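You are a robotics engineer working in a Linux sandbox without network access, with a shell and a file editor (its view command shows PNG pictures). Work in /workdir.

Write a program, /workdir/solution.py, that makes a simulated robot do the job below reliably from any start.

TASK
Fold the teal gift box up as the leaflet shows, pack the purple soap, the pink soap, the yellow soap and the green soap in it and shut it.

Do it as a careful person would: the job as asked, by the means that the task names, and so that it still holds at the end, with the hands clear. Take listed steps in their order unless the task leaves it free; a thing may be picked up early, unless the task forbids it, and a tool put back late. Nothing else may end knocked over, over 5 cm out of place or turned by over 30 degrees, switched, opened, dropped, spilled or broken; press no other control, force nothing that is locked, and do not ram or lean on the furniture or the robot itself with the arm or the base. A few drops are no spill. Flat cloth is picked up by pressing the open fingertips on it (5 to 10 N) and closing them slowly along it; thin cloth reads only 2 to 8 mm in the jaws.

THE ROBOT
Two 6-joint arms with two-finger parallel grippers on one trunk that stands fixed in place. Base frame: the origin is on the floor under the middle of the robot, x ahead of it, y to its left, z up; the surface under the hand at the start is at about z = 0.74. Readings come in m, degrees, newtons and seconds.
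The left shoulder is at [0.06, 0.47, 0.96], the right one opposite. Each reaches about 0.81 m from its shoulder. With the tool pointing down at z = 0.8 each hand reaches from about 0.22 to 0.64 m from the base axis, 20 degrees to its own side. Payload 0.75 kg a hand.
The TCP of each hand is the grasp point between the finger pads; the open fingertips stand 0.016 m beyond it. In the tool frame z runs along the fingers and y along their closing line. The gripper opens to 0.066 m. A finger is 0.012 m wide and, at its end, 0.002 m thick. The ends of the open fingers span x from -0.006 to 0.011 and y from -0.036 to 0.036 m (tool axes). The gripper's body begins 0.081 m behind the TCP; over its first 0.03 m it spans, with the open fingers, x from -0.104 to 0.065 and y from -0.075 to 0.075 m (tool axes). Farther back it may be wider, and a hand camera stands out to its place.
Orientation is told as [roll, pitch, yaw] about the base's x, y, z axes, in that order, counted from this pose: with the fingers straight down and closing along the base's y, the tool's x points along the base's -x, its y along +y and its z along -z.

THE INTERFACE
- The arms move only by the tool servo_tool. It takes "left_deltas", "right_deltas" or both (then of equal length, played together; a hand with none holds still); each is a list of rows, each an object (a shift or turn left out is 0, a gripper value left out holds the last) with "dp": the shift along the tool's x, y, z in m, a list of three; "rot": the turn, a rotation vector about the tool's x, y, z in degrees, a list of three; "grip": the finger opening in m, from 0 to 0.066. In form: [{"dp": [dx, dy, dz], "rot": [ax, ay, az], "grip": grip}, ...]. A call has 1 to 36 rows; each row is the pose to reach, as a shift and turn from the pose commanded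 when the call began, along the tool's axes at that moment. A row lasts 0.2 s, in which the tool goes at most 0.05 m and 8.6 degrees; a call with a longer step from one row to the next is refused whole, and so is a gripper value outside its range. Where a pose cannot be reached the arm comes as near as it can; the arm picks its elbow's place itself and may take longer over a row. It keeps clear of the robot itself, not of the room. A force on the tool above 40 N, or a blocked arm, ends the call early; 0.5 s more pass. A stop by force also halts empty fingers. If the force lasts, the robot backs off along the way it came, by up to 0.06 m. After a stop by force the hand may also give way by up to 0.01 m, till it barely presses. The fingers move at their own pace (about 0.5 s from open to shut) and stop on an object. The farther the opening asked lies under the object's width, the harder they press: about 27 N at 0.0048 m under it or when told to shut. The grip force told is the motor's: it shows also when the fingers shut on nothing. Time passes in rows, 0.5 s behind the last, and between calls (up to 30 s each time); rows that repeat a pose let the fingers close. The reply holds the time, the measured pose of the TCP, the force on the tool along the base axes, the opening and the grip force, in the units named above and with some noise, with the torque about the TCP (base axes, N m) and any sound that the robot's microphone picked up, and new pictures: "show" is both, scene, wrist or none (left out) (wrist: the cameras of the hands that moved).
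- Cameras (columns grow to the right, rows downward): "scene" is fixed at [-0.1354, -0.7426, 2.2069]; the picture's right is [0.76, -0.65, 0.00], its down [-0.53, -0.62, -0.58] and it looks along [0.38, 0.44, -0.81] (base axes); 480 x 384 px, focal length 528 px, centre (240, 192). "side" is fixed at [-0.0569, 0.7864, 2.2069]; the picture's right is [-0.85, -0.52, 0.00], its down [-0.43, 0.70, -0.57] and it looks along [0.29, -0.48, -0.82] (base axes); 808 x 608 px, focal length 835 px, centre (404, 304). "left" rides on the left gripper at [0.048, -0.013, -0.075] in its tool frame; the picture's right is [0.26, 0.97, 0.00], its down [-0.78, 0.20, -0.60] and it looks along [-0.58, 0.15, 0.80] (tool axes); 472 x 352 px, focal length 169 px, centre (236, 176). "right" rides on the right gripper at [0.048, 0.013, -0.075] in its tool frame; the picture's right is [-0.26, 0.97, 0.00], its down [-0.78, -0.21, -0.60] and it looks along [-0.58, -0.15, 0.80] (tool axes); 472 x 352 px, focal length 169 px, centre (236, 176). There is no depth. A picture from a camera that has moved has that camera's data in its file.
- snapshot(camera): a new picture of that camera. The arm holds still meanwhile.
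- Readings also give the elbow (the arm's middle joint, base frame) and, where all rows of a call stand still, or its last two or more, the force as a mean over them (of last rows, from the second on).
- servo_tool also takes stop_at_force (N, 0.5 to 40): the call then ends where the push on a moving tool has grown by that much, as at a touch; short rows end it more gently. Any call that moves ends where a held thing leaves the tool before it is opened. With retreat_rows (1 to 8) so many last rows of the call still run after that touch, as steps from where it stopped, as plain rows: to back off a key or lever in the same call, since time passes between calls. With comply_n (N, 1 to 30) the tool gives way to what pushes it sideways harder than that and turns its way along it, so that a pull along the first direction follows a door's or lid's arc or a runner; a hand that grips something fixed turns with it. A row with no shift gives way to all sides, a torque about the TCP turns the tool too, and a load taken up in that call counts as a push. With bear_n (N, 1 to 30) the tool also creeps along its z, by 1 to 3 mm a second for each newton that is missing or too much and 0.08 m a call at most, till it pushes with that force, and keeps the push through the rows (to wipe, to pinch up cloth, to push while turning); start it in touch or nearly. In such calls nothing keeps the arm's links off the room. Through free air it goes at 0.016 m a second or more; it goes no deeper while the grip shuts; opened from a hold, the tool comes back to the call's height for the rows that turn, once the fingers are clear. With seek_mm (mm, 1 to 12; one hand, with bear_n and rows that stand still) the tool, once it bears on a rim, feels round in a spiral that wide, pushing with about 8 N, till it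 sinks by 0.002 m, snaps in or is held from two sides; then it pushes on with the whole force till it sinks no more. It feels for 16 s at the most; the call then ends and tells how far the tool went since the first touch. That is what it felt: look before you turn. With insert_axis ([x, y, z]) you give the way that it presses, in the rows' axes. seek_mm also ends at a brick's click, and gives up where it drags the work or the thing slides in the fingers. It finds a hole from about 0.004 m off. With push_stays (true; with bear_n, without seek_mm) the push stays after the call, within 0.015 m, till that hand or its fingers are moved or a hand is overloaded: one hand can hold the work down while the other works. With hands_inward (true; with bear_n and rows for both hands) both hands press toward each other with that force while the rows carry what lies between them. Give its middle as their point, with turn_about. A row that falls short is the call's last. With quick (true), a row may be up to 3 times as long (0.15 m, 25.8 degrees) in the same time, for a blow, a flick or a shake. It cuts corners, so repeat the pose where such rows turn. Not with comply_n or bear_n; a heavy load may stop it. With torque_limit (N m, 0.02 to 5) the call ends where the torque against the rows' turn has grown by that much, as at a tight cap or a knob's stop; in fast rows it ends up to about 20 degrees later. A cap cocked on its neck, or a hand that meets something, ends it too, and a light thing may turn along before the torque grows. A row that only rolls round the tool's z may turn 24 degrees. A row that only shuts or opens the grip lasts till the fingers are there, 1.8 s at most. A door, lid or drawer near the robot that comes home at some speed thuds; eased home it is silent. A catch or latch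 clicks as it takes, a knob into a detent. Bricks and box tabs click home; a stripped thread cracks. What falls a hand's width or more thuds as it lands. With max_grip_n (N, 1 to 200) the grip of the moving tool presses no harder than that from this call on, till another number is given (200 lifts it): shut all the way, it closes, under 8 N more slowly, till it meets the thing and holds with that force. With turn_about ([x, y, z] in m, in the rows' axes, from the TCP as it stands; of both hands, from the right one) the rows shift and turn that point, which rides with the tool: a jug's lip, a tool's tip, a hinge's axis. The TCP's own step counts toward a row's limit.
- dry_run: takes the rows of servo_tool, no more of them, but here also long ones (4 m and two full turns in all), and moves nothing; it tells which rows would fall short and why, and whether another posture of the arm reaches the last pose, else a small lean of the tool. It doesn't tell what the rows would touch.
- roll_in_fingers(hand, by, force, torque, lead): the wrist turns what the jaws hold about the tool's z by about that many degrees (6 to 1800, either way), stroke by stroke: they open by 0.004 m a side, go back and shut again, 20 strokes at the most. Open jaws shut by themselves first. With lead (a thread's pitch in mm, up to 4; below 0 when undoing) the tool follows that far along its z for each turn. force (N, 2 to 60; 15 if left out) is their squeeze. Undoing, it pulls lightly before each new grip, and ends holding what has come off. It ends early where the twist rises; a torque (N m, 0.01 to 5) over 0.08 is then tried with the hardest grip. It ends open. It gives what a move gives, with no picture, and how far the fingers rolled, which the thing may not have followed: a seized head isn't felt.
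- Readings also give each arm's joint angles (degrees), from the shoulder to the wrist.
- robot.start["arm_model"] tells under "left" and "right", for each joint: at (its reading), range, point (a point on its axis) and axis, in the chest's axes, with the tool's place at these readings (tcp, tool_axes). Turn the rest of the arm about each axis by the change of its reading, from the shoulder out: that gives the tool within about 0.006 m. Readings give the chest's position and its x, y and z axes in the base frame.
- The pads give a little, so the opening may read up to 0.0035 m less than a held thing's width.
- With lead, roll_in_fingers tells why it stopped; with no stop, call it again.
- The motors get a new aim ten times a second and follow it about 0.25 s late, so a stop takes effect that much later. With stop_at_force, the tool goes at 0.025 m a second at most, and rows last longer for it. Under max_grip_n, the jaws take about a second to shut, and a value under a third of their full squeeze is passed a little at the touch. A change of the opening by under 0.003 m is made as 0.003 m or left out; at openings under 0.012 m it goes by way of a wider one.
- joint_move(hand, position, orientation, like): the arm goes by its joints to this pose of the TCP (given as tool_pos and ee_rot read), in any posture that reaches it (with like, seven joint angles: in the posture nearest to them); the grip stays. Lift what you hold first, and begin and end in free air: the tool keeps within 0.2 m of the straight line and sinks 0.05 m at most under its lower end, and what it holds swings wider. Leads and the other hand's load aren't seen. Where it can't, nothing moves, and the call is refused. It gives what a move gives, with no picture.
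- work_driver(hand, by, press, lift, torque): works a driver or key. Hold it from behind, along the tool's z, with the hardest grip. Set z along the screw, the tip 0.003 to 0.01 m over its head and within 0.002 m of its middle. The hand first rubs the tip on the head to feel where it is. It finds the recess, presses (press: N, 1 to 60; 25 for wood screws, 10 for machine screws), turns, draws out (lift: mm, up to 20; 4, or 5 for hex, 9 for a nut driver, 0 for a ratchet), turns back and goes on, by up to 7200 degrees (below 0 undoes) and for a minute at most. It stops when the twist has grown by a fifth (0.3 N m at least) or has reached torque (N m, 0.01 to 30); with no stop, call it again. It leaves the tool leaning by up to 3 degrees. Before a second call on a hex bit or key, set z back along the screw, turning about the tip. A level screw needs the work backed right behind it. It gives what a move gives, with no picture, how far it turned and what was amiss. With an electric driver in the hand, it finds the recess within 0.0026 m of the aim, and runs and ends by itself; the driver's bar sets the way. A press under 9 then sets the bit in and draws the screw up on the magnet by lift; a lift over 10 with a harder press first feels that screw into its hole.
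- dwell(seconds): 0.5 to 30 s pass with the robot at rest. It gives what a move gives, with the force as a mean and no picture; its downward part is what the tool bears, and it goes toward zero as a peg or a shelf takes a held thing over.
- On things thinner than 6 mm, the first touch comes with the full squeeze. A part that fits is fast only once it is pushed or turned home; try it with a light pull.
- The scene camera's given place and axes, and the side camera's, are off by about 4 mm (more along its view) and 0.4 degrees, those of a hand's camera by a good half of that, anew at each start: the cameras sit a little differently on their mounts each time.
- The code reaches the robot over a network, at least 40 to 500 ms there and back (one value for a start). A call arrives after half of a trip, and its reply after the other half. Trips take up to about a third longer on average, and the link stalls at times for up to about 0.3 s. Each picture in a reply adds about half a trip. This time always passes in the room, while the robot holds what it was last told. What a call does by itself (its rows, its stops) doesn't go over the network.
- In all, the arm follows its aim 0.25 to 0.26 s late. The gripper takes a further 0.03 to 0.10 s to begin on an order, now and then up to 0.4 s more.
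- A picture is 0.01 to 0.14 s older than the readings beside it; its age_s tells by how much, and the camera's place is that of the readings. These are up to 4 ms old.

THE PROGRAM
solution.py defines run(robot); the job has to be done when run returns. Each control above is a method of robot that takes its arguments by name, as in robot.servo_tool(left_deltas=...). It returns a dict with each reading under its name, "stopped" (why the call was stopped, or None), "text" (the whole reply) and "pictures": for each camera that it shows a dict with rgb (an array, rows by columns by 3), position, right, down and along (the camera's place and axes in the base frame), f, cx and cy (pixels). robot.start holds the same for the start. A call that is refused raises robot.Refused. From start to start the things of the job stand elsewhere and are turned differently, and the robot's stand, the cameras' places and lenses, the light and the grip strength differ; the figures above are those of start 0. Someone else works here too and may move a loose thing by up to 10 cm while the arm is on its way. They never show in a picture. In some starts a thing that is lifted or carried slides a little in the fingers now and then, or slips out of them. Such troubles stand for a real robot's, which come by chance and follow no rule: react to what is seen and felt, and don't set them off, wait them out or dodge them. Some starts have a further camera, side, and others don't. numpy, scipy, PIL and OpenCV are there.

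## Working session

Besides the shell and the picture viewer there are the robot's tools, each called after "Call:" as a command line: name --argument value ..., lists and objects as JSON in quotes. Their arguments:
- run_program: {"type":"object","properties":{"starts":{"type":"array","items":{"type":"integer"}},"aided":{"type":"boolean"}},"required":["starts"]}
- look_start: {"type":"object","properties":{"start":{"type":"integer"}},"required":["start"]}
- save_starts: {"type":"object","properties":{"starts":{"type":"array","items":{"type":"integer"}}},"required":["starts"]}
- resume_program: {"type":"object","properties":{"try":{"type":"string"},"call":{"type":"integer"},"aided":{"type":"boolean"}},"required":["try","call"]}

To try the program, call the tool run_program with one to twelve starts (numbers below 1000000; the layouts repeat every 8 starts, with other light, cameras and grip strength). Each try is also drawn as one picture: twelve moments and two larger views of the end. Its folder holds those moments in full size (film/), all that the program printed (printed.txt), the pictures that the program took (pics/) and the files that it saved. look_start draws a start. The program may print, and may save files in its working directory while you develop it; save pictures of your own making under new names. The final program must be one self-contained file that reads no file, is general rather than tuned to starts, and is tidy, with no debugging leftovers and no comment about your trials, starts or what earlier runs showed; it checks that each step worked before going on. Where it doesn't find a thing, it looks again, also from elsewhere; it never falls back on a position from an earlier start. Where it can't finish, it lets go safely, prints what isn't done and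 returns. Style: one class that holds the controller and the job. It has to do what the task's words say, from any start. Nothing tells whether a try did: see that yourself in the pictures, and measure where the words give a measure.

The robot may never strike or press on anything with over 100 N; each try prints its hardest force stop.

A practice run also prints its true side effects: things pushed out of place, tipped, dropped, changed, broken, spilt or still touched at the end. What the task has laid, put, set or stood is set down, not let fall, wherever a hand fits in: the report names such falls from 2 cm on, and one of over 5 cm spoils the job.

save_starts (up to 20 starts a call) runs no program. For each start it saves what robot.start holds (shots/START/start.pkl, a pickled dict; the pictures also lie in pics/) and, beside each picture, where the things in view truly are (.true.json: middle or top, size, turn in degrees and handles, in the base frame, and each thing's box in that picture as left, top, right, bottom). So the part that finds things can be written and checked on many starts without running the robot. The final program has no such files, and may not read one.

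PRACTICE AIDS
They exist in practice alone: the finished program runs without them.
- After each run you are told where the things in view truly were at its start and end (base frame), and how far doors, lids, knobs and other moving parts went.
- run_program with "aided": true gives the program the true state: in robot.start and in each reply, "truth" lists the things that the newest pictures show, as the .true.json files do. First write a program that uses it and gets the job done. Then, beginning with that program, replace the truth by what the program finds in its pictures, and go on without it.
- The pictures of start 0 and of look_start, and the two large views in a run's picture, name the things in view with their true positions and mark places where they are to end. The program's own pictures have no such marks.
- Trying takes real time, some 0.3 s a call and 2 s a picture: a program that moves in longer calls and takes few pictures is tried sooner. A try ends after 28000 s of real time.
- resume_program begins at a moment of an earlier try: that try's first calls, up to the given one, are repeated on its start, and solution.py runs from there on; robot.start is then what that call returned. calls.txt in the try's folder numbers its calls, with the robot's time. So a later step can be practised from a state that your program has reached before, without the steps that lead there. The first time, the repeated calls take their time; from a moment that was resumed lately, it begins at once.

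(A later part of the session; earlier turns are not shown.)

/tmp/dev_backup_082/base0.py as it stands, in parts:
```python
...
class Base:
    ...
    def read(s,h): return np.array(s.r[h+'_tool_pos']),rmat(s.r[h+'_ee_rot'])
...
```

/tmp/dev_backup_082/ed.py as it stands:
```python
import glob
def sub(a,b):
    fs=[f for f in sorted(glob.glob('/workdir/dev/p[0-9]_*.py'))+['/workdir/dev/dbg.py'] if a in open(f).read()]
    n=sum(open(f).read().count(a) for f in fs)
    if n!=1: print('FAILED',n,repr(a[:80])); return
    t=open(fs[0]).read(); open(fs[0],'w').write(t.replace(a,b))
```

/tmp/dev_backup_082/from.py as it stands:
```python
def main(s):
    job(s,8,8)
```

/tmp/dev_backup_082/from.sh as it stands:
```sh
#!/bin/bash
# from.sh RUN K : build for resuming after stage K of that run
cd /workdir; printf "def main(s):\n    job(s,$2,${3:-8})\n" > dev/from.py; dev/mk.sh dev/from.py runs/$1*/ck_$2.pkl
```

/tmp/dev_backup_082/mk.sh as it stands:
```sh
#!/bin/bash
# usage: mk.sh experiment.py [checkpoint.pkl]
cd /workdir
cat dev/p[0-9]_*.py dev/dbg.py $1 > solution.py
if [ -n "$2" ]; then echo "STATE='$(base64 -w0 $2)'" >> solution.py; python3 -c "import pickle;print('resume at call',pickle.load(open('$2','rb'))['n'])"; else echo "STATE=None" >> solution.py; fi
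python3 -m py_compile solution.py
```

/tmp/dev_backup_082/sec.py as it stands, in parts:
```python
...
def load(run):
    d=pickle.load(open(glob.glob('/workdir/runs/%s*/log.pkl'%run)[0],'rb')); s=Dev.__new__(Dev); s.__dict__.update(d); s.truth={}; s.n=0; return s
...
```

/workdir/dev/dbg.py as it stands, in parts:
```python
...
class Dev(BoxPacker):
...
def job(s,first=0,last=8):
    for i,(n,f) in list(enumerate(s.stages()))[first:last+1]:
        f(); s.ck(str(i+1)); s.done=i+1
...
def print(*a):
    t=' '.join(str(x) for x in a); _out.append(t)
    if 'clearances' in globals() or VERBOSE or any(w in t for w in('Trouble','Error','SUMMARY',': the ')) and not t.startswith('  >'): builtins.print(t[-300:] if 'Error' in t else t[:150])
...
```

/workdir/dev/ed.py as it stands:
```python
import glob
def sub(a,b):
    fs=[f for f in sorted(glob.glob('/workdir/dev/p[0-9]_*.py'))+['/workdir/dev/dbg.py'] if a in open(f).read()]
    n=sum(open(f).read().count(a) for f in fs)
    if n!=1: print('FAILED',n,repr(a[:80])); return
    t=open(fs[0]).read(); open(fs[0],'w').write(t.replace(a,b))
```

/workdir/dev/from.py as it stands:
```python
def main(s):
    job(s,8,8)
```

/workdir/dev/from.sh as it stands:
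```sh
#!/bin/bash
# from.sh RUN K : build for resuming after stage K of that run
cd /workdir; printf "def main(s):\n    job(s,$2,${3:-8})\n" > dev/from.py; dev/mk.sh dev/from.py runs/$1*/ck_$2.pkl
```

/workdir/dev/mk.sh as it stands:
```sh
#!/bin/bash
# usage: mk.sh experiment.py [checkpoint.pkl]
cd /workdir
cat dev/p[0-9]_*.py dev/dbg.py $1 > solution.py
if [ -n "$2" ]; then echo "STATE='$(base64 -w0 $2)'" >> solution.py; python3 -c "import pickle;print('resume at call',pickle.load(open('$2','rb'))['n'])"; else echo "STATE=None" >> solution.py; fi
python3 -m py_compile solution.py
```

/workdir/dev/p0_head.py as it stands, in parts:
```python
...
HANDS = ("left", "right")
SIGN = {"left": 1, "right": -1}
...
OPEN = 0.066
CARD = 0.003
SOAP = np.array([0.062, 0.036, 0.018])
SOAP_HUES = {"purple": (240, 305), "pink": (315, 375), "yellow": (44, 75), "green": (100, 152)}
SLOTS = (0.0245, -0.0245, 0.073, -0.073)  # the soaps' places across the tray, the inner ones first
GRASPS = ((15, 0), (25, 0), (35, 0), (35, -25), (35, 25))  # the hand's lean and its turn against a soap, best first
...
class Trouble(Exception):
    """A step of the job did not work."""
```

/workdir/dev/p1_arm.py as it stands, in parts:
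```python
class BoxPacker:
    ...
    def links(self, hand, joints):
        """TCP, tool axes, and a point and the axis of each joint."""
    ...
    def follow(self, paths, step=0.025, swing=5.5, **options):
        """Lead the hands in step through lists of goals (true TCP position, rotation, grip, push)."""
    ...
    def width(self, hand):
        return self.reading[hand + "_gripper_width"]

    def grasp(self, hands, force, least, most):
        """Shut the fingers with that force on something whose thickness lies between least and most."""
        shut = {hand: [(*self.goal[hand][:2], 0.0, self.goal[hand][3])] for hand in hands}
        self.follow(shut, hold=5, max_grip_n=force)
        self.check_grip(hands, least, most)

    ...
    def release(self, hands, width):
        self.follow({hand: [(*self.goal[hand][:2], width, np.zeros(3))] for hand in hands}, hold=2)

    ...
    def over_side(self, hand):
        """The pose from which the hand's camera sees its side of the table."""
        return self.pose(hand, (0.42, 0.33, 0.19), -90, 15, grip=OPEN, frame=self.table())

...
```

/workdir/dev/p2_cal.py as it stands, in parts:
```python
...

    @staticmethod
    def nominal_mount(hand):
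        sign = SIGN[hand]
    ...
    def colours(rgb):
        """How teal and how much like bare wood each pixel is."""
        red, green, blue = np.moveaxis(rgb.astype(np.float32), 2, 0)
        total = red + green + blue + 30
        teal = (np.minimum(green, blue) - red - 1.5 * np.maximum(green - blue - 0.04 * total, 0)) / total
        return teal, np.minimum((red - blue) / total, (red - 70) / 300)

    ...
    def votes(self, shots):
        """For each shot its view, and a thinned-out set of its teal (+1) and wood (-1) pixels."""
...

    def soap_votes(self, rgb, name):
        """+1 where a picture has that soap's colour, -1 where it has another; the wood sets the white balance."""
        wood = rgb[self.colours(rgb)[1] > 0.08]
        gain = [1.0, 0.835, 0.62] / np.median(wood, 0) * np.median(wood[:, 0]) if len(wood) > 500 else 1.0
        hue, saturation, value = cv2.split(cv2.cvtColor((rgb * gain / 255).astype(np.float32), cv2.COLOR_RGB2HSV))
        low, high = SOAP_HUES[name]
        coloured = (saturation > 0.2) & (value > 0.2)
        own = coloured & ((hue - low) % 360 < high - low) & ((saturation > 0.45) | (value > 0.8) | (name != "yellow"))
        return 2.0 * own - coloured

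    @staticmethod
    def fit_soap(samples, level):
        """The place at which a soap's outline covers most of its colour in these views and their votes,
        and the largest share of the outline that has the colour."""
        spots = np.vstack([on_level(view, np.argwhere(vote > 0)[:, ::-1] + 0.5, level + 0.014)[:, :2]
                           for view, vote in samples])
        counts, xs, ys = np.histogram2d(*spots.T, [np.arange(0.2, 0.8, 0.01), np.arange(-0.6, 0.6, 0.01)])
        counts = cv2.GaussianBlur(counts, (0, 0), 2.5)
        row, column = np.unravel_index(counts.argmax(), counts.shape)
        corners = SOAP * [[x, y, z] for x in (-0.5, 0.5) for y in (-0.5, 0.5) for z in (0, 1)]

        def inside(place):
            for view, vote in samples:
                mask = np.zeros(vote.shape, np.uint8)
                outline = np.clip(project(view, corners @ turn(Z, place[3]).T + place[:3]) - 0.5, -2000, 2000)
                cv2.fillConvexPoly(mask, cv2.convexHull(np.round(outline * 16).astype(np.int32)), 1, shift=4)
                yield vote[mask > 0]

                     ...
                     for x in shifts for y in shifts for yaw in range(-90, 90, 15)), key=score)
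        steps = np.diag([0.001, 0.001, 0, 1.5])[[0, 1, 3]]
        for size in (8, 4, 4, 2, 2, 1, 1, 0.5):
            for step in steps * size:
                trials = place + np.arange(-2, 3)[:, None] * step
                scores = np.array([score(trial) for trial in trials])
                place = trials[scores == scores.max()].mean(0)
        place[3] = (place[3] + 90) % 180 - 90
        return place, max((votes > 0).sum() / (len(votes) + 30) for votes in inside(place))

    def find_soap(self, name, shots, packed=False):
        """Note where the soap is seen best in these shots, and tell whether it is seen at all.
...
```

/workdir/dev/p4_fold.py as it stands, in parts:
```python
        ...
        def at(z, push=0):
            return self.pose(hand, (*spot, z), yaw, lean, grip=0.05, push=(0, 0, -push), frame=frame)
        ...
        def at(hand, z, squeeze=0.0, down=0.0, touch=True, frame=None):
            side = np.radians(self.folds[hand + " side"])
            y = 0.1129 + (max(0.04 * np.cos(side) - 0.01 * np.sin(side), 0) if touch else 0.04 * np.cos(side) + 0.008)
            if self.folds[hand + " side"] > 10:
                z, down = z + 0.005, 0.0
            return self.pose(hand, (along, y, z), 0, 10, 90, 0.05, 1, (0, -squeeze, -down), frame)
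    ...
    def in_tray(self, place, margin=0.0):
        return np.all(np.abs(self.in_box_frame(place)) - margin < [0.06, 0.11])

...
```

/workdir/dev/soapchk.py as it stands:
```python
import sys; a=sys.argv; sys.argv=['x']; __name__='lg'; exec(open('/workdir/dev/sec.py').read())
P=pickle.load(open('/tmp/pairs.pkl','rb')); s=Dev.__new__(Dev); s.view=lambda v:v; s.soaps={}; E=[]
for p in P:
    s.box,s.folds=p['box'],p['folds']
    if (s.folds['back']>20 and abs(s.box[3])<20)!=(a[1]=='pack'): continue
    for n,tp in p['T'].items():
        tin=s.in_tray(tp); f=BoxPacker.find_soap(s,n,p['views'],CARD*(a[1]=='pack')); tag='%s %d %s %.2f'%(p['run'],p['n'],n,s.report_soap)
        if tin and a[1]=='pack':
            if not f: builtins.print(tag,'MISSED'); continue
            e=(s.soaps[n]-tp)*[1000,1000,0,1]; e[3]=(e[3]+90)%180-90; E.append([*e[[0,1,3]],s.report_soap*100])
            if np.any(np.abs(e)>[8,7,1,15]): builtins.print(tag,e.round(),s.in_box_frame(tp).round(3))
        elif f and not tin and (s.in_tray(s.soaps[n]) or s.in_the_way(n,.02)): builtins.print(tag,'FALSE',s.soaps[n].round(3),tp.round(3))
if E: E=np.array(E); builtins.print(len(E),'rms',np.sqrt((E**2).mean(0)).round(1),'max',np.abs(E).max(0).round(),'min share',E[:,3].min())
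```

```bash
cd /workdir/dev; python3 - <<'E'
from ed import sub
t=open('p2_cal.py').read()
a=t.index('    def soap_votes('); b=t.index('    @staticmethod\n    def fit_soap(')
new='''    def soap_votes(self, rgb, name):
        """+1 where a picture has that soap's colour, -1 where it has another; the wood sets the white balance.
        Dark green counts less, as the lid's print looks like that in the shade."""
        wood = rgb[self.colours(rgb)[1] > 0.08]
        wood = np.median(wood, 0) if len(wood) > 500 else 200 * WOOD
        hue, saturation, value = cv2.split(cv2.cvtColor(np.float32(rgb * WOOD / wood), cv2.COLOR_RGB2HSV))
        light = value * wood[0] / 255
        low, high = SOAP_HUES[name]
        coloured = (saturation > 0.2) & (light > 0.2)
        own = coloured & ((hue - low) % 360 < high - low) & ((saturation > 0.45) | (light > 0.8) | (name != "yellow"))
        return np.where(own, 1 - 0.75 * (value < 0.62) * (name == "green"), -1.0 * coloured)

'''
open('p2_cal.py','w').write(t[:a]+new+t[b:])
sub("np.argwhere(vote > 0)[:, ::-1] + 0.5, level + 0.014)","np.argwhere(vote == 1)[:, ::-1] + 0.5, level + 0.014)")
sub("max((votes > 0).sum() / (len(votes) + 30) for votes in inside(place))","max(votes.clip(0).sum() / (len(votes) + 30) for votes in inside(place))")
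sub('SOAP_HUES = {','WOOD = np.array([1.0, 0.835, 0.62])  # the table\'s red, green and blue in white light\nSOAP_HUES = {')
E
cd ..; cat > dev/greenchk2.py <<'E'
# every logged single shot that find_soap was or could be given: error and share for one soap
import sys; a=sys.argv; sys.argv=['x']; __name__='lg'; exec(open('/workdir/dev/sec.py').read())
name=a[1]
for run in a[2:]:
    s=load(run); logs={l['n']:l for l in s.log}; td=s.tdelta; s.soaps={}; s.grip={h:OPEN for h in HANDS}; o={'hover':[],'side':[],'false':[]}
    for i,A in enumerate(s.shots):
        t=A['truth'].get(name+' soap')
        if not t or A['n']+1 not in logs or A['n']<12 or A['camera'] not in HANDS: continue
        s.box=A['box']; s.folds=A['folds']; s.offset=A['offset']; h=A['camera']; p,R=s.links(h,A['joints']+s.offset[h])[:2]
        tp=np.r_[np.array(t['centre'][:2])+td[:2],s.box[2],(t['yaw']+180)%180-90]
        side=np.linalg.norm(p-s.over_side(h)[0])<.03; hover=np.linalg.norm((p-tp[:3])[:2])<.06 and .06<p[2]-s.box[2]<.11 and A['width']>.06 and abs(R[0,1])<.8
        lid=s.folds['back']>20 and abs(s.box[3])>45 and not s.in_tray(tp) and p[2]>.88
        if not(side or hover or lid): continue
        f=BoxPacker.find_soap(s,name,[A]); e=(s.soaps.get(name,tp)-tp)*[1000,1000,0,1]; e[3]=(e[3]+90)%180-90
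        txt='%.2f'%s.report_soap+(' %d/%d'%(np.linalg.norm(e[:2]),e[3]) if f else '')
        if hover: o['hover'].append(txt)
        elif side and SIGN[h]*tp[1]>0: o['side'].append(txt)
        elif lid: o['false'].append(txt)
    builtins.print(run[4:],*['%s: %s'%(k,', '.join(v)) for k,v in o.items()],sep=' | ')
E
(python3 dev/soapchk.py pack > /tmp/o1.txt &); python3 dev/greenchk2.py green 082_start17 082_start18 082_start19 082_start20 082_start21 082_start22 082_start23 082_start24 080_start9 080_start11 080_start12 080_start14 080_start16; sleep 20; cat /tmp/o1.txt
```

```text
start17 | hover: 0.62 5/0, 0.01 | side: 0.41 13/4, 0.44 12/7, 0.36 15/4, 0.44 9/1, 0.45 8/13 | false: 0.00, 0.00, 0.00, 0.25 6/13, 0.00, 0.00
start18 | hover: 0.62 2/-1, 0.63 3/0 | side: 0.44 3/-1, 0.45 4/8, 0.48 3/-1, 0.48 2/6 | false: 0.00, 0.00, 0.00, 0.00, 0.00, 0.00
start19 | hover: 0.63 5/0, 0.62 4/1 | side: 0.48 8/8, 0.48 6/-6, 0.49 7/0 | false: 0.01, 0.00, 0.00, 0.44 8/-1, 0.00, 0.00
start20 | hover: 0.63 3/0 | side: 0.55 4/-6, 0.56 3/-3, 0.55 9/0 | false: 0.00, 0.00, 0.00, 0.23, 0.00, 0.01
start21 | hover: 0.62 1/-2, 0.63 1/0, 0.00 | side: 0.42 4/0, 0.40 4/-1, 0.47 4/4, 0.47 2/5 | false: 0.00, 0.03, 0.00, 0.23, 0.00, 0.02, 0.53 9/-1, 0.02
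start22 | hover: 0.62 2/0, 0.01 | side: 0.46 2/2, 0.46 2/3, 0.47 2/9 | false: 0.00, 0.00, 0.00, 0.23, 0.00, 0.00
start23 | hover: 0.64 1/0, 0.63 1/0 | side: 0.50 3/5, 0.50 2/4, 0.49 4/0, 0.50 3/9 | false: 0.02, 0.01, 0.00, 0.22, 0.00, 0.03
start24 | hover: 0.61 3/2, 0.63 2/0, 0.03 | side: 0.47 4/-1, 0.48 4/-1, 0.49 4/2, 0.47 2/-6 | false: 0.01, 0.00, 0.00, 0.09, 0.00, 0.00
start9 | hover: 0.63 7/4, 0.63 7/1 | side: 0.33 14/7, 0.38 10/7, 0.32 13/6, 0.44 12/2, 0.44 6/8 | false: 0.00, 0.00, 0.00, 0.00
start11 | hover: 0.60 5/0, 0.60 4/1, 0.59 4/1, 0.02 | side: 0.45 9/10, 0.45 9/10, 0.44 9/10, 0.45 5/8, 0.46 7/0 | false: 0.00, 0.00, 0.00, 0.00
start12 | hover: 0.62 2/0 | side: 0.52 4/0, 0.50 0/0, 0.49 5/-2 | false: 0.15, 0.01, 0.00, 0.00
start14 | hover: 0.62 3/0, 0.00 | side: 0.49 1/3, 0.50 1/3, 0.52 1/8 | false: 0.01, 0.01, 0.00, 0.00
start16 | hover: 0.62 3/-1, 0.64 1/-1 | side: 0.57 3/-2, 0.58 3/0, 0.54 2/3, 0.55 3/0 | false: 0.02, 0.01, 0.00, 0.00
082_start17 436 pink 0.85 FALSE [  0.596   0.205   0.74  -82.5  ] [0.618 0.187 0.74  1.   ]
082_start17 451 pink 0.82 FALSE [  0.587   0.206   0.74  -76.5  ] [0.611 0.189 0.74  3.   ]
183 rms [ 1.4  2.1  2.  48.3] max [ 5.  6.  7. 59.] min share 33.51254480286738
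```

```bash
cd /workdir; dev/from.sh 090_start37 7
```

```text
resume at call 338
```

Call:
resume_program --try "090_start37" --call 338 --aided true

```text
start 37: the program ran to its end; ended at 1159 s after 199 calls; force stops 0; side effects: none; picture: runs/091_start37/film.png
truly, at the start (base frame, m): teal gift box middle [0.403, 0.03, 0.741], turned -87.0 degrees; purple soap middle [0.4, 0.305, 0.749], turned -98.0 degrees; teal gift box inside top [0.404, 0.03, 0.743], turned -87.0 degrees; pink soap middle [0.583, 0.272, 0.749], turned -66.0 degrees; yellow soap middle [0.308, -0.215, 0.749], turned -73.0 degrees; green soap middle [0.587, -0.198, 0.749], turned -85.0 degrees; teal gift box right front ear middle [0.329, -0.107, 0.741], turned to 0.0 degrees (shut 90.0, open 0.0); teal gift box left side middle [0.395, 0.162, 0.741], turned to 0.0 degrees (shut 90.0, open 0.0); teal gift box right side middle [0.41, -0.102, 0.741], turned to 0.0 degrees (shut 90.0, open 0.0); teal gift box left back ear middle [0.474, 0.166, 0.741], turned to 0.0 degrees (shut 90.0, open 0.0); teal gift box left front ear middle [0.314, 0.157, 0.741], turned to 0.0 degrees (shut 90.0, open 0.0); teal gift box front wall middle [0.323, 0.025, 0.741], turned to -0.0 degrees (shut 90.0, open 0.0); teal gift box wall top middle [0.299, 0.024, 0.741], turned to -0.0 degrees (shut 90.0, open 0.0); teal gift box right back ear middle [0.489, -0.097, 0.741], turned to 0.0 degrees (shut 90.0, open 0.0); teal gift box inner wall middle [0.276, 0.023, 0.741], turned to -0.0 degrees (shut 90.0, open 0.0); teal gift box left lid wing middle [0.552, 0.16, 0.741], turned to 0.0 degrees (shut 90.0, open 0.0)
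truly, at the end (base frame, m): teal gift box middle [0.367, 0.049, 0.741], turned -179.0 degrees; purple soap middle [0.392, 0.038, 0.752], turned 179.0 degrees; teal gift box inside top [0.367, 0.048, 0.743], turned -179.0 degrees; pink soap middle [0.442, 0.044, 0.752], turned -178.0 degrees; yellow soap middle [0.344, 0.045, 0.752], turned -179.0 degrees; green soap middle [0.296, 0.044, 0.752], turned -179.0 degrees; teal gift box wall top middle [0.366, 0.105, 0.783], turned to 80.4 degrees (shut 90.0, open 0.0); teal gift box front wall middle [0.366, 0.109, 0.762], turned to 89.4 degrees (shut 90.0, open 0.0); teal gift box inner wall middle [0.366, 0.101, 0.764], turned to 98.4 degrees (shut 90.0, open 0.0); teal gift box lid flap middle [0.366, 0.097, 0.763], turned to 84.9 degrees (shut 90.0, open 0.0); teal gift box left front ear middle [0.452, 0.107, 0.762], turned to 89.5 degrees (shut 90.0, open 0.0); teal gift box lid middle [0.367, 0.042, 0.781], turned to 94.6 degrees (shut 90.0, open 0.0); teal gift box right front ear middle [0.28, 0.103, 0.762], turned to 89.5 degrees (shut 90.0, open 0.0); teal gift box left lid wing middle [0.473, 0.047, 0.766], turned to 96.3 degrees (shut 90.0, open 0.0); teal gift box left side middle [0.479, 0.052, 0.762], turned to 89.8 degrees (shut 90.0, open 0.0); teal gift box back wall middle [0.369, -0.011, 0.762], turned to 87.0 degrees (shut 90.0, open 0.0)
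truly, parts that move: teal gift box right front ear turns from 90 (shut) to 0 (open) degrees: 0 at the start, 0 to 143.8 on the way, 89.5 at the end; teal gift box left side turns from 90 (shut) to 0 (open) degrees: 0 at the start, 0 to 130.3 on the way, 89.8 at the end; teal gift box right side turns from 90 (shut) to 0 (open) degrees: 0 at the start, -0.1 to 129 on the way, 89.4 at the end; teal gift box left back ear turns from 90 (shut) to 0 (open) degrees: 0 at the start, 0 to 143.7 on the way, 91.8 at the end; teal gift box left front ear turns from 90 (shut) to 0 (open) degrees: 0 at the start, 0 to 137.4 on the way, 89.5 at the end; teal gift box front wall turns from 90 (shut) to 0 (open) degrees: -0 at the start, -5.4 to 92.3 on the way, 89.4 at the end; teal gift box wall top turns from 90 (shut) to 0 (open) degrees: -0 at the start, -2.7 to 94 on the way, 80.4 at the end; teal gift box right back ear turns from 90 (shut) to 0 (open) degrees: 0 at the start, -0.1 to 144.1 on the way, 90.2 at the end
pack soap: the green soap lies too near the lid
SUMMARY done 9 calls 537 back=87 front=89 inner=98 lbe=92 lfe=90 ls=90 lw=96 lid=95 rbe=90 rfe=90 rs=89 rw=96 top=80 tuck=85
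```

```bash
cd /workdir; grep -v -E "  >|steer|^[0-9]+ w " runs/091_start37/out.txt | cut -c1-150 | head -90
```

```text
341 app:take_tray a0.98 mv [-5  2 -1] err [ 0.5  3.  -0.2] 
348 ins:move_tray a0.96 mv [ 0 -1  0] err [0.1 0.  0.3] 
354 filled {}
356 purple 0.62 [ 0.3995  0.298   0.7404 -7.5   ] err [ 5 -1  0]
362 car:pack_soap a0.97 mv [ 4  0 -1] err [ 4.2  0.1 -0.4] 
367 packed | back=45 lbe=86 lid=0 | ([0.354, 0.006, 0.741], 0.0, 0) | err L [ 0  2 -3] R [-1 -1 -3] Ft -0.5 0.0
370 ins:pack a0.98 mv [-5  0  1] err [-0.4  0.2  0.2] 
372 purple 0.56 [ 0.357   0.025   0.7404 -6.    ] err [-1  0 -5]
376 filled {0.0245: 'purple'}
378 pink 0.66 [ 0.5805  0.26    0.7404 22.5   ] err [ 3 -6 -2]
384 car:pack_soap a0.97 mv [1 0 0] err [ 0.6 -0.1  0.1] 
389 packed |  | ([0.353, 0.01, 0.741], 0.0, 0) | err L [-1  2 -3] R [-2 -2 -3] Ft -0.4 -0.3
392 ins:pack a0.94 mv [-1  5 -1] err [ 0.8 -0.2  0.2] 
394 purple 0.60 [0.359  0.027  0.7404 3.    ] err [2 2 4]
394 pink 0.44 [ 0.355   0.074   0.7404 -4.5   ] err [ 2 -4 -4]
398 filled {0.0245: 'purple', 0.073: 'pink'}
400 yellow 0.67 [ 0.314  -0.25    0.7404  0.    ] err [2 0 0]
406 car:pack_soap a0.95 mv [0 0 0] err [ 1.   0.1 -0. ] 
411 packed |  | ([0.353, 0.011, 0.741], 0.0, 0) | err L [ 0 -1 -2] R [ 0 -1 -4] Ft -0.4 -0.0
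414 ins:pack a0.85 mv [-1  0  0] err [ 0.3 -0.6  0.2] 
416 purple 0.52 [0.359  0.028  0.7405 0.    ] err [1 0 3]
416 pink 0.41 [ 0.3545  0.0745  0.7405 -0.75  ] err [ 1 -3 -1]
416 yellow 0.62 [ 0.3525 -0.019   0.7405 -0.75  ] err [2 0 0]
420 filled {0.0245: 'purple', -0.0245: 'yellow', 0.073: 'pink'}
422 green 0.50 [ 0.587  -0.177   0.7405  7.5   ] err [ 0 -3  4]
pack soap: the green soap lies too near the lid
429 ins:pack a0.86 mv [0 0 0] err [ 0.2 -0.4  0.2] 
431 purple 0.51 [ 0.358   0.0285  0.7405 -3.    ] err [0 1 0]
431 pink 0.42 [0.354  0.075  0.7405 0.    ] err [ 1 -3  0]
431 yellow 0.63 [ 0.3515 -0.017   0.7405 -0.75  ] err [1 2 0]
431 green 0.62 [ 0.594  -0.162   0.7405  6.    ] err [ 0 -2  1]
434 green 0.11 [ 0.594  -0.162   0.7405  6.    ] 
438 filled {0.0245: 'purple', -0.0245: 'yellow', 0.073: 'pink'}
441 app:take_tray a0.85 mv [-1  0  0] err [-0.4 -0.5  0.4] 
448 ins:move_tray a0.87 mv [-2  0 -1] err [ 2.9 -0.1 -0.2] 
450 green 0.62 [ 0.596  -0.159   0.7405  5.25  ] err [2 1 0]
460 ins:pack a0.86 mv [0 0 0] err [ 2.9 -0.4 -0. ] 
463 app:take_tray a0.84 mv [-2 -1  0] err [ 0.5 -1.   0.2] 
470 ins:move_tray a0.87 mv [0 3 0] err [ 0.5 -0.3  0.1] 
472 purple 0.52 [0.3605 0.0265 0.7406 0.    ] err [1 0 2]
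472 pink 0.42 [0.3555 0.074  0.7406 0.    ] err [ 1 -3 -1]
472 yellow 0.62 [ 0.353  -0.019   0.7406  0.    ] err [2 1 1]
472 green 0.00 [ 0.596  -0.159   0.7405  5.25  ] 
476 filled {0.0245: 'purple', -0.0245: 'yellow', 0.073: 'pink'}
478 green 0.63 [ 0.551  -0.2475  0.7406  0.    ] err [1 0 0]
484 car:pack_soap a0.90 mv [1 0 0] err [ 1.4  0.1 -0.2] 
489 packed | inner=97 top=82 | ([0.353, 0.007, 0.741], 0.0, 0) | err L [-1 -2 -4] R [ 0  0 -2] Ft -0.2 0.0
492 ins:pack a0.86 mv [-2 -3  0] err [0.1 0.1 0.1] 
494 purple 0.52 [ 0.359   0.025   0.7406 -4.5   ] err [ 0  0 -2]
494 pink 0.44 [0.355  0.072  0.7406 1.5   ] err [ 2 -3  0]
494 yellow 0.56 [ 0.353  -0.023   0.7406  0.    ] err [ 2 -1  0]
494 green 0.30 [ 0.353  -0.071   0.7406  0.    ] err [ 2 -1  0]
494 filled {0.0245: 'purple', -0.0245: 'yellow', 0.073: 'pink', -0.073: 'green'}
== ck 8 call 494 t 1065.8
497 app:take_tray a0.84 mv [-1  0  0] err [-1.  -0.4  0.3] 
504 ins:move_tray a0.89 mv [7 2 1] err [4.2 1.2 0.4] 
507 app:shut_lid a0.84 mv [-2 -1  0] err [ 1.8  0.3 -0.5] 
514 ready | lid=54 | ([0.366, 0.044, 0.741], -89.0, 0) | err L [1 0 1] R [ 0 -1  1] Ft -0.7 -0.4
516 shu:attempt a0.95 mv [ 1  6 -1] err [ 5.4 -0.4  0.4] 
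524 guide 0.0212 [-0.0486 -0.002   0.0307] [ 0.0009 -0.0016  0.0543]
530 left out |  | ([0.367, 0.049, 0.741], -89.0, 0) | err L [-1 -1  1] R [ 2 -2 -1] Ft -0.0 -0.1
532 pressed | lbe=92 lid=95 tuck=85 | ([0.367, 0.049, 0.741], -89.0, 0) | err L [-2 -1  1] R [ 2 -2 -1] Ft -0.0 -0.1
537 ins:settled_lid a0.96 mv [0 6 0] err [ 3.9  0.8 -0.5] back=85~1(87.0) lid=91~1(94.6) tuck=96~9(84.9)
== ck 9 call 537 t 1158.1
SUMMARY done 9 calls 537 back=87 front=89 inner=98 lbe=92 lfe=90 ls=90 lw=96 lid=95 rbe=90 rfe=90 rs=89 rw=96 top=80 tuck=85
```

```bash
cd /workdir/dev; python3 - <<'E'
from ed import sub
sub('''        self.report_soap = share
        if share > 0.25:
            self.soaps[name] = np.r_[place[:2], self.box[2], place[3]]
        return share > 0.25
''','''        self.report_soap = share
        seen = share > (0.15 if packed else 0.25)
        if seen:
            self.soaps[name] = np.r_[place[:2], self.box[2], place[3]]
        return seen
''')
E
cd ..; cat > dev/soapt.py <<'E'
def main(s):
    global GRASPS
    plan=['skew+moved','overtray','ok','wall','ok','ok','askew','ok','ok','ok','ok','ok','ok','ok','ok']; ps,ci,G=s.pack_soap,s.carry_in,GRASPS
    def pack_soap(n,slot):
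        global GRASPS
        s.mode=plan.pop(0); print('TEST',s.mode,n,slot); GRASPS={'skew+moved':((35,-25),),'overtray':((35,25),)}.get(s.mode,G)
        try: ps(n,slot)
        finally: GRASPS=G; t=s.truth[n+' soap']; print('   ->',t['centre'],t['yaw']+90,t['tilt'])
    def carry_in(hand,at,slot):
        print('   width',s.width(hand))
        if s.mode=='ok': return ci(hand,at,slot)
        if s.mode=='skew+moved':
            s.stands_at=lambda p:False
            try: return ci(hand,at,slot)
            finally: del s.stands_at
        def sd(h,goal):
            del s.set_down
            if s.mode=='overtray': raise Trouble('test trouble over the tray')
            y,yaw={'wall':(.103,0),'askew':(.06,40)}[s.mode]
            s.follow({h:[at(s.box+[.004,SIGN[h]*y,CARD,yaw],.048)]},step=.015); s.release([h],.05); s.grasp([h],15,.012,.045)
        s.set_down=sd; ci(hand,at,slot)
    s.pack_soap,s.carry_in=pack_soap,carry_in
    try: job(s,7,7)
    finally: del s.pack_soap,s.carry_in
Dev.ck=lambda s,n:None
E
dev/mk.sh dev/soapt.py runs/090_start34/ck_7.pkl; (python3 dev/soapchk.py pack > /tmp/o1.txt &)
```

```text
resume at call 366
```

Call:
resume_program --try "090_start34" --call 366 --aided true

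```text
start 34: the program ran to its end; ended at 1648 s after 418 calls; force stops 0; side effects: none; picture: runs/092_start34/film.png
truly, at the start (base frame, m): teal gift box middle [0.395, 0.04, 0.741], turned -89.0 degrees; purple soap middle [0.426, 0.257, 0.749], turned -124.0 degrees; teal gift box inside top [0.397, 0.04, 0.743], turned -89.0 degrees; pink soap middle [0.587, 0.273, 0.749], turned -65.0 degrees; yellow soap middle [0.304, -0.189, 0.749], turned -130.0 degrees; green soap middle [0.476, -0.22, 0.749], turned -68.0 degrees; teal gift box left side middle [0.392, 0.172, 0.741], turned to 0.0 degrees (shut 90.0, open 0.0); teal gift box left front ear middle [0.311, 0.17, 0.741], turned to 0.0 degrees (shut 90.0, open 0.0); teal gift box left back ear middle [0.471, 0.173, 0.741], turned to 0.0 degrees (shut 90.0, open 0.0); teal gift box right front ear middle [0.317, -0.094, 0.741], turned to 0.0 degrees (shut 90.0, open 0.0); teal gift box right side middle [0.399, -0.093, 0.741], turned to 0.0 degrees (shut 90.0, open 0.0); teal gift box front wall middle [0.316, 0.038, 0.741], turned to -0.0 degrees (shut 90.0, open 0.0); teal gift box wall top middle [0.292, 0.037, 0.741], turned to -0.0 degrees (shut 90.0, open 0.0); teal gift box left lid wing middle [0.549, 0.165, 0.741], turned to 0.0 degrees (shut 90.0, open 0.0); teal gift box inner wall middle [0.268, 0.037, 0.741], turned to -0.0 degrees (shut 90.0, open 0.0); teal gift box back wall middle [0.475, 0.041, 0.741], turned to -0.0 degrees (shut 90.0, open 0.0)
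truly, at the end (base frame, m): teal gift box middle [0.348, 0.192, 0.741], turned -90.0 degrees; purple soap middle [0.353, 0.21, 0.752], turned -90.0 degrees; teal gift box inside top [0.35, 0.192, 0.743], turned -90.0 degrees; pink soap middle [0.35, 0.293, 0.761], turned -176.0 degrees; yellow soap middle [0.353, 0.161, 0.752], turned -89.0 degrees; green soap middle [0.494, -0.189, 0.749], turned -91.0 degrees; teal gift box lid flap middle [0.514, 0.192, 0.857], turned to 63.9 degrees (shut 90.0, open 0.0); teal gift box lid middle [0.478, 0.192, 0.805], turned to -0.5 degrees (shut 90.0, open 0.0); teal gift box wall top middle [0.292, 0.192, 0.783], turned to 78.4 degrees (shut 90.0, open 0.0); teal gift box right lid wing middle [0.47, 0.086, 0.818], turned to 94.6 degrees (shut 90.0, open 0.0); teal gift box back wall middle [0.423, 0.192, 0.755], turned to 42.4 degrees (shut 90.0, open 0.0); teal gift box inner wall middle [0.296, 0.192, 0.764], turned to 100.4 degrees (shut 90.0, open 0.0); teal gift box right back ear middle [0.406, 0.103, 0.762], turned to 85.2 degrees (shut 90.0, open 0.0); teal gift box front wall middle [0.289, 0.192, 0.762], turned to 89.4 degrees (shut 90.0, open 0.0); teal gift box left lid wing middle [0.47, 0.298, 0.818], turned to 95.7 degrees (shut 90.0, open 0.0); teal gift box right side middle [0.348, 0.08, 0.762], turned to 89.4 degrees (shut 90.0, open 0.0)
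truly, parts that move: teal gift box left side turns from 90 (shut) to 0 (open) degrees: 0 at the start, 0 to 127.2 on the way, 89.9 at the end; teal gift box left front ear turns from 90 (shut) to 0 (open) degrees: 0 at the start, 0 to 142.6 on the way, 89.5 at the end; teal gift box left back ear turns from 90 (shut) to 0 (open) degrees: 0 at the start, -0.4 to 144.3 on the way, 85.6 at the end; teal gift box right front ear turns from 90 (shut) to 0 (open) degrees: 0 at the start, -0.1 to 140.5 on the way, 89.5 at the end; teal gift box right side turns from 90 (shut) to 0 (open) degrees: 0 at the start, 0 to 132.4 on the way, 89.4 at the end; teal gift box front wall turns from 90 (shut) to 0 (open) degrees: -0 at the start, -3.7 to 92.5 on the way, 89.4 at the end; teal gift box wall top turns from 90 (shut) to 0 (open) degrees: -0 at the start, -2.3 to 93.9 on the way, 78.4 at the end; teal gift box left lid wing turns from 90 (shut) to 0 (open) degrees: 0 at the start, 0 to 160.5 on the way, 95.7 at the end
pack soap: the left hand cannot reach [0.41  0.27  0.786]
pack soap: the left hand cannot reach [0.417 0.259 0.761]
pack soap: the left hand holds 0.0 mm
pack soap: the left hand holds 0.0 mm
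pack soap: the right hand holds 0.0 mm
pack soap: the box has moved
pack soap: the box has moved
pack soap: the box has moved
Trouble the pink soap is not in the box
SUMMARY done 6 calls 784 back=42 front=89 inner=100 lbe=86 lfe=90 ls=90 lw=96 lid=-0 rbe=85 rfe=90 rs=89 rw=95 top=78 tuck=64
```

```bash
cd /workdir; cat /tmp/o1.txt; grep -v -E "  >|steer|^[0-9]+ w |app:take|car:pack|ins:pack a" runs/092_start34/out.txt | cut -c1-130 | head -120
```

```text
082_start17 436 pink 0.85 FALSE [  0.596   0.205   0.74  -82.5  ] [0.618 0.187 0.74  1.   ]
082_start17 451 pink 0.82 FALSE [  0.587   0.206   0.74  -76.5  ] [0.611 0.189 0.74  3.   ]
183 rms [ 1.4  2.1  2.  48.3] max [ 5.  6.  7. 59.] min share 33.51254480286738
376 ins:move_tray a0.95 mv [ 1 -1  0] err [-0.7 -0.1 -0.3] 
382 filled {}
TEST skew+moved purple 0.0245
384 purple 0.67 [  0.428    0.2525   0.7396 -36.    ] err [ 2 -3 -2]
   width 0.0353
   -> [0.423, 0.257, 0.776] -60.0 0
pack soap: the left hand cannot reach [0.41  0.27  0.786]
398 purple 0.37 [  0.4205   0.265    0.7396 -72.75  ] err [ -1   7 -13]
402 filled {}
TEST overtray purple 0.0245
404 purple 0.68 [  0.424    0.255    0.7396 -58.5   ] err [ 2 -3  2]
   -> [0.422, 0.259, 0.749] -60.0 0
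pack soap: the left hand cannot reach [0.417 0.259 0.761]
413 purple 0.37 [  0.4215   0.27     0.7397 -72.75  ] err [  0  12 -13]
417 filled {}
TEST ok purple 0.0245
419 purple 0.64 [  0.4235   0.255    0.7397 -60.75  ] err [ 2 -3 -1]
   width 0.0353
425 car:carry_in a0.97 mv [0 0 0] err [ 0.7 -0.  -0.1] 
430 packed | back=46 lbe=86 lid=0 top=83 | ([0.355, 0.0, 0.741], 0.0, 0) | err L [ 0 -1  0] R [-2  1 -2] Ft -0.3 0.1
   -> [0.36, 0.026, 0.752] 0.0 0
435 purple 0.57 [0.361  0.025  0.7397 0.    ] err [1 0 0]
439 filled {0.0245: 'purple'}
TEST wall pink 0.073
441 pink 0.67 [ 0.5885  0.27    0.7397 25.5   ] err [ 2 -2  0]
   width 0.0353
447 car:carry_in a0.98 mv [0 0 0] err [ 0.4 -0.1 -0.2] 
   -> [0.359, 0.094, 0.761] -57.0 90
pack soap: the left hand holds 0.0 mm
461 purple 0.57 [ 0.36    0.025   0.7396 -1.125 ] err [ 0  0 -1]
461 pink 0.42 [  0.358    0.0755   0.7396 -24.    ] err [ -1 -17  33]
465 filled {0.0245: 'purple', 0.073: 'pink'}
TEST ok yellow -0.0245
467 yellow 0.64 [ 0.314  -0.251   0.7396  0.    ] err [2 1 0]
   width 0.0353
473 car:carry_in a0.93 mv [2 0 0] err [ 2.2  0.  -0.2] 
478 packed |  | ([0.355, 0.0, 0.741], 0.0, 0) | err L [ 0 -1 -3] R [ 0  1 -1] Ft 0.0 -0.2
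   -> [0.36, -0.024, 0.752] 1.0 0
483 purple 0.59 [ 0.361   0.024   0.7396 -1.5   ] err [ 1 -1 -2]
483 pink 0.42 [  0.359    0.0755   0.7396 -27.    ] err [  0 -17  59]
483 yellow 0.62 [ 0.361  -0.023   0.7396  2.25  ] err [1 2 1]
487 filled {0.0245: 'purple', -0.0245: 'yellow'}
TEST ok pink 0.073
489 pink 0.55 [0.367  0.0955 0.7396 4.5   ] err [  8   3 -90]
491 pink 0.57 [ 0.365   0.101   0.7396 -1.5   ] err [ 6  8 84]
   width 0.0201
498 packed |  | ([0.352, -0.028, 0.741], 0.0, 0) | err L [ 1 -1 -3] R [ 0  2 -2] Ft -0.3 -0.1
   -> [0.355, 0.073, 0.761] -85.0 90
511 ins:move_tray a0.87 mv [-4 -3 -1] err [-0.2  0.2 -0.4] 
513 purple 0.58 [0.3563 0.0225 0.7397 0.    ] err [2 0 0]
513 pink 0.29 [  0.354    0.0835   0.7397 -15.    ] err [  0 -14  71]
513 yellow 0.61 [ 0.355  -0.026   0.7397  1.5   ] err [0 1 2]
517 filled {0.0245: 'purple', -0.0245: 'yellow'}
TEST askew pink 0.073
519 pink 0.56 [ 0.3633  0.099   0.7397 10.5   ] err [ 10   1 -84]
521 pink 0.57 [0.362  0.104  0.7397 9.    ] err [  8   6 -85]
   width 0.0213
   -> [0.349, 0.053, 0.761] -47.0 90
pack soap: the left hand holds 0.0 mm
545 ins:move_tray a0.86 mv [-3  1  0] err [-0.1  0.5 -0.3] 
547 purple 0.60 [0.355  0.0235 0.7396 1.5   ] err [0 0 2]
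547 pink 0.30 [ 0.355   0.095   0.7396 -1.5   ] err [ 2 -7 84]
547 yellow 0.61 [ 0.357  -0.0235  0.7396 -0.375 ] err [ 1  2 -1]
551 filled {0.0245: 'purple', -0.0245: 'yellow'}
TEST ok pink 0.073
553 pink 0.56 [ 0.363   0.105   0.7396 15.    ] err [ 10   3 -79]
555 pink 0.57 [ 0.361   0.106   0.7396 10.5   ] err [  8   4 -84]
   width 0.0205
562 packed | back=42 inner=98 top=81 | ([0.347, -0.027, 0.741], 0.0, 0) | err L [ 1 -2 -2] R [ 0 -3 -4] Ft -0.4 -0.9
   -> [0.349, 0.074, 0.761] -86.0 90
575 ins:move_tray a0.86 mv [-6 -5 -1] err [-1.   0.4 -0.3] 
577 purple 0.58 [ 0.354   0.017   0.7397 -2.25  ] err [ 1 -1 -1]
577 pink 0.28 [  0.351    0.079    0.7397 -24.    ] err [ -2 -17  63]
577 yellow 0.61 [ 0.352  -0.0295  0.7397  0.    ] err [-1  2  0]
581 filled {0.0245: 'purple', -0.0245: 'yellow', 0.073: 'pink'}
TEST ok green -0.073
583 green 0.62 [ 0.477  -0.249   0.7397  0.    ] err [1 0 1]
   -> [0.494, -0.189, 0.749] -1.0 0
pack soap: the right hand holds 0.0 mm
594 purple 0.58 [ 0.354   0.0173  0.7397 -1.5   ] err [1 0 0]
594 pink 0.27 [  0.352    0.083    0.7397 -13.5   ] err [ -1 -13  74]
594 yellow 0.63 [ 0.353  -0.0295  0.7397 -0.75  ] err [ 0  2 -1]
594 green 0.59 [ 0.4895 -0.1905  0.7397  1.5   ] err [-4  0  2]
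597 green 0.42 [ 0.495  -0.185   0.7397  0.    ] err [1 5 1]
598 filled {0.0245: 'purple', -0.0245: 'yellow'}
TEST ok pink 0.073
600 pink 0.57 [ 0.367   0.099   0.7397 12.    ] err [ 14   3 -81]
602 pink 0.55 [0.357  0.104  0.7397 0.    ] err [ 4  8 87]
   width 0.0201
608 car:carry_in a0.78 mv [ -6 103   1] err [-2.6 -6.3  1.6] 
   -> [0.349, 0.293, 0.761] -86.0 90
pack soap: the box has moved
630 ins:move_tray a0.87 mv [1 3 0] err [-0.2  0.3 -0.2] 
632 purple 0.60 [ 0.361   0.025   0.7397 -0.75  ] err [ 1  0 -1]
632 pink 0.29 [  0.355    0.087    0.7397 -30.    ] err [ -3 -18  56]
632 yellow 0.62 [ 0.36   -0.022   0.7397 -1.5   ] err [ 0  2 -2]
632 green 0.59 [ 0.49   -0.1905  0.7397  1.5   ] err [-4  0  2]
635 green 0.42 [ 0.495  -0.187   0.7397 -6.    ] err [ 1  3 -5]
636 filled {0.0245: 'purple', -0.0245: 'yellow'}
TEST ok pink 0.073
638 pink 0.56 [0.367  0.099  0.7397 3.    ] err [ 9 -6 89]
640 pink 0.55 [0.363  0.109  0.7397 6.    ] err [  5   4 -88]
   width 0.0209
647 packed |  | ([0.349, -0.025, 0.741], 0.0, 0) | err L [ 0 -1 -3] R [-4 -1 -1] Ft -0.3 -0.3
   -> [0.352, 0.076, 0.761] -86.0 90
660 ins:move_tray a0.88 mv [-5 -4 -1] err [-0.   0.5 -0.3] 
662 purple 0.59 [ 0.356   0.016   0.7398 -1.875 ] err [ 2 -1 -1]
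662 pink 0.27 [  0.3545   0.082    0.7398 -21.    ] err [  2 -15  66]
662 yellow 0.61 [ 0.354  -0.031   0.7398  0.    ] err [0 1 0]
662 green 0.60 [ 0.49   -0.191   0.7398  0.    ] err [-4 -1  1]
665 green 0.41 [ 0.4915 -0.1855  0.7398  0.75  ] err [-2  5  2]
666 filled {0.0245: 'purple', -0.0245: 'yellow'}
TEST ok pink 0.073
668 pink 0.57 [ 0.364   0.0953  0.7398 10.5   ] err [ 11  -1 -82]
670 pink 0.55 [0.359  0.105  0.7398 0.    ] err [ 6  8 87]
   width 0.0201
676 car:carry_in a0.79 mv [ -9 106   2] err [-1.6 -5.   2.2] 
   -> [0.347, 0.294, 0.761] -85.0 90
pack soap: the box has moved
698 ins:move_tray a0.87 mv [0 3 0] err [-0.1  0.4 -0.3] 
```

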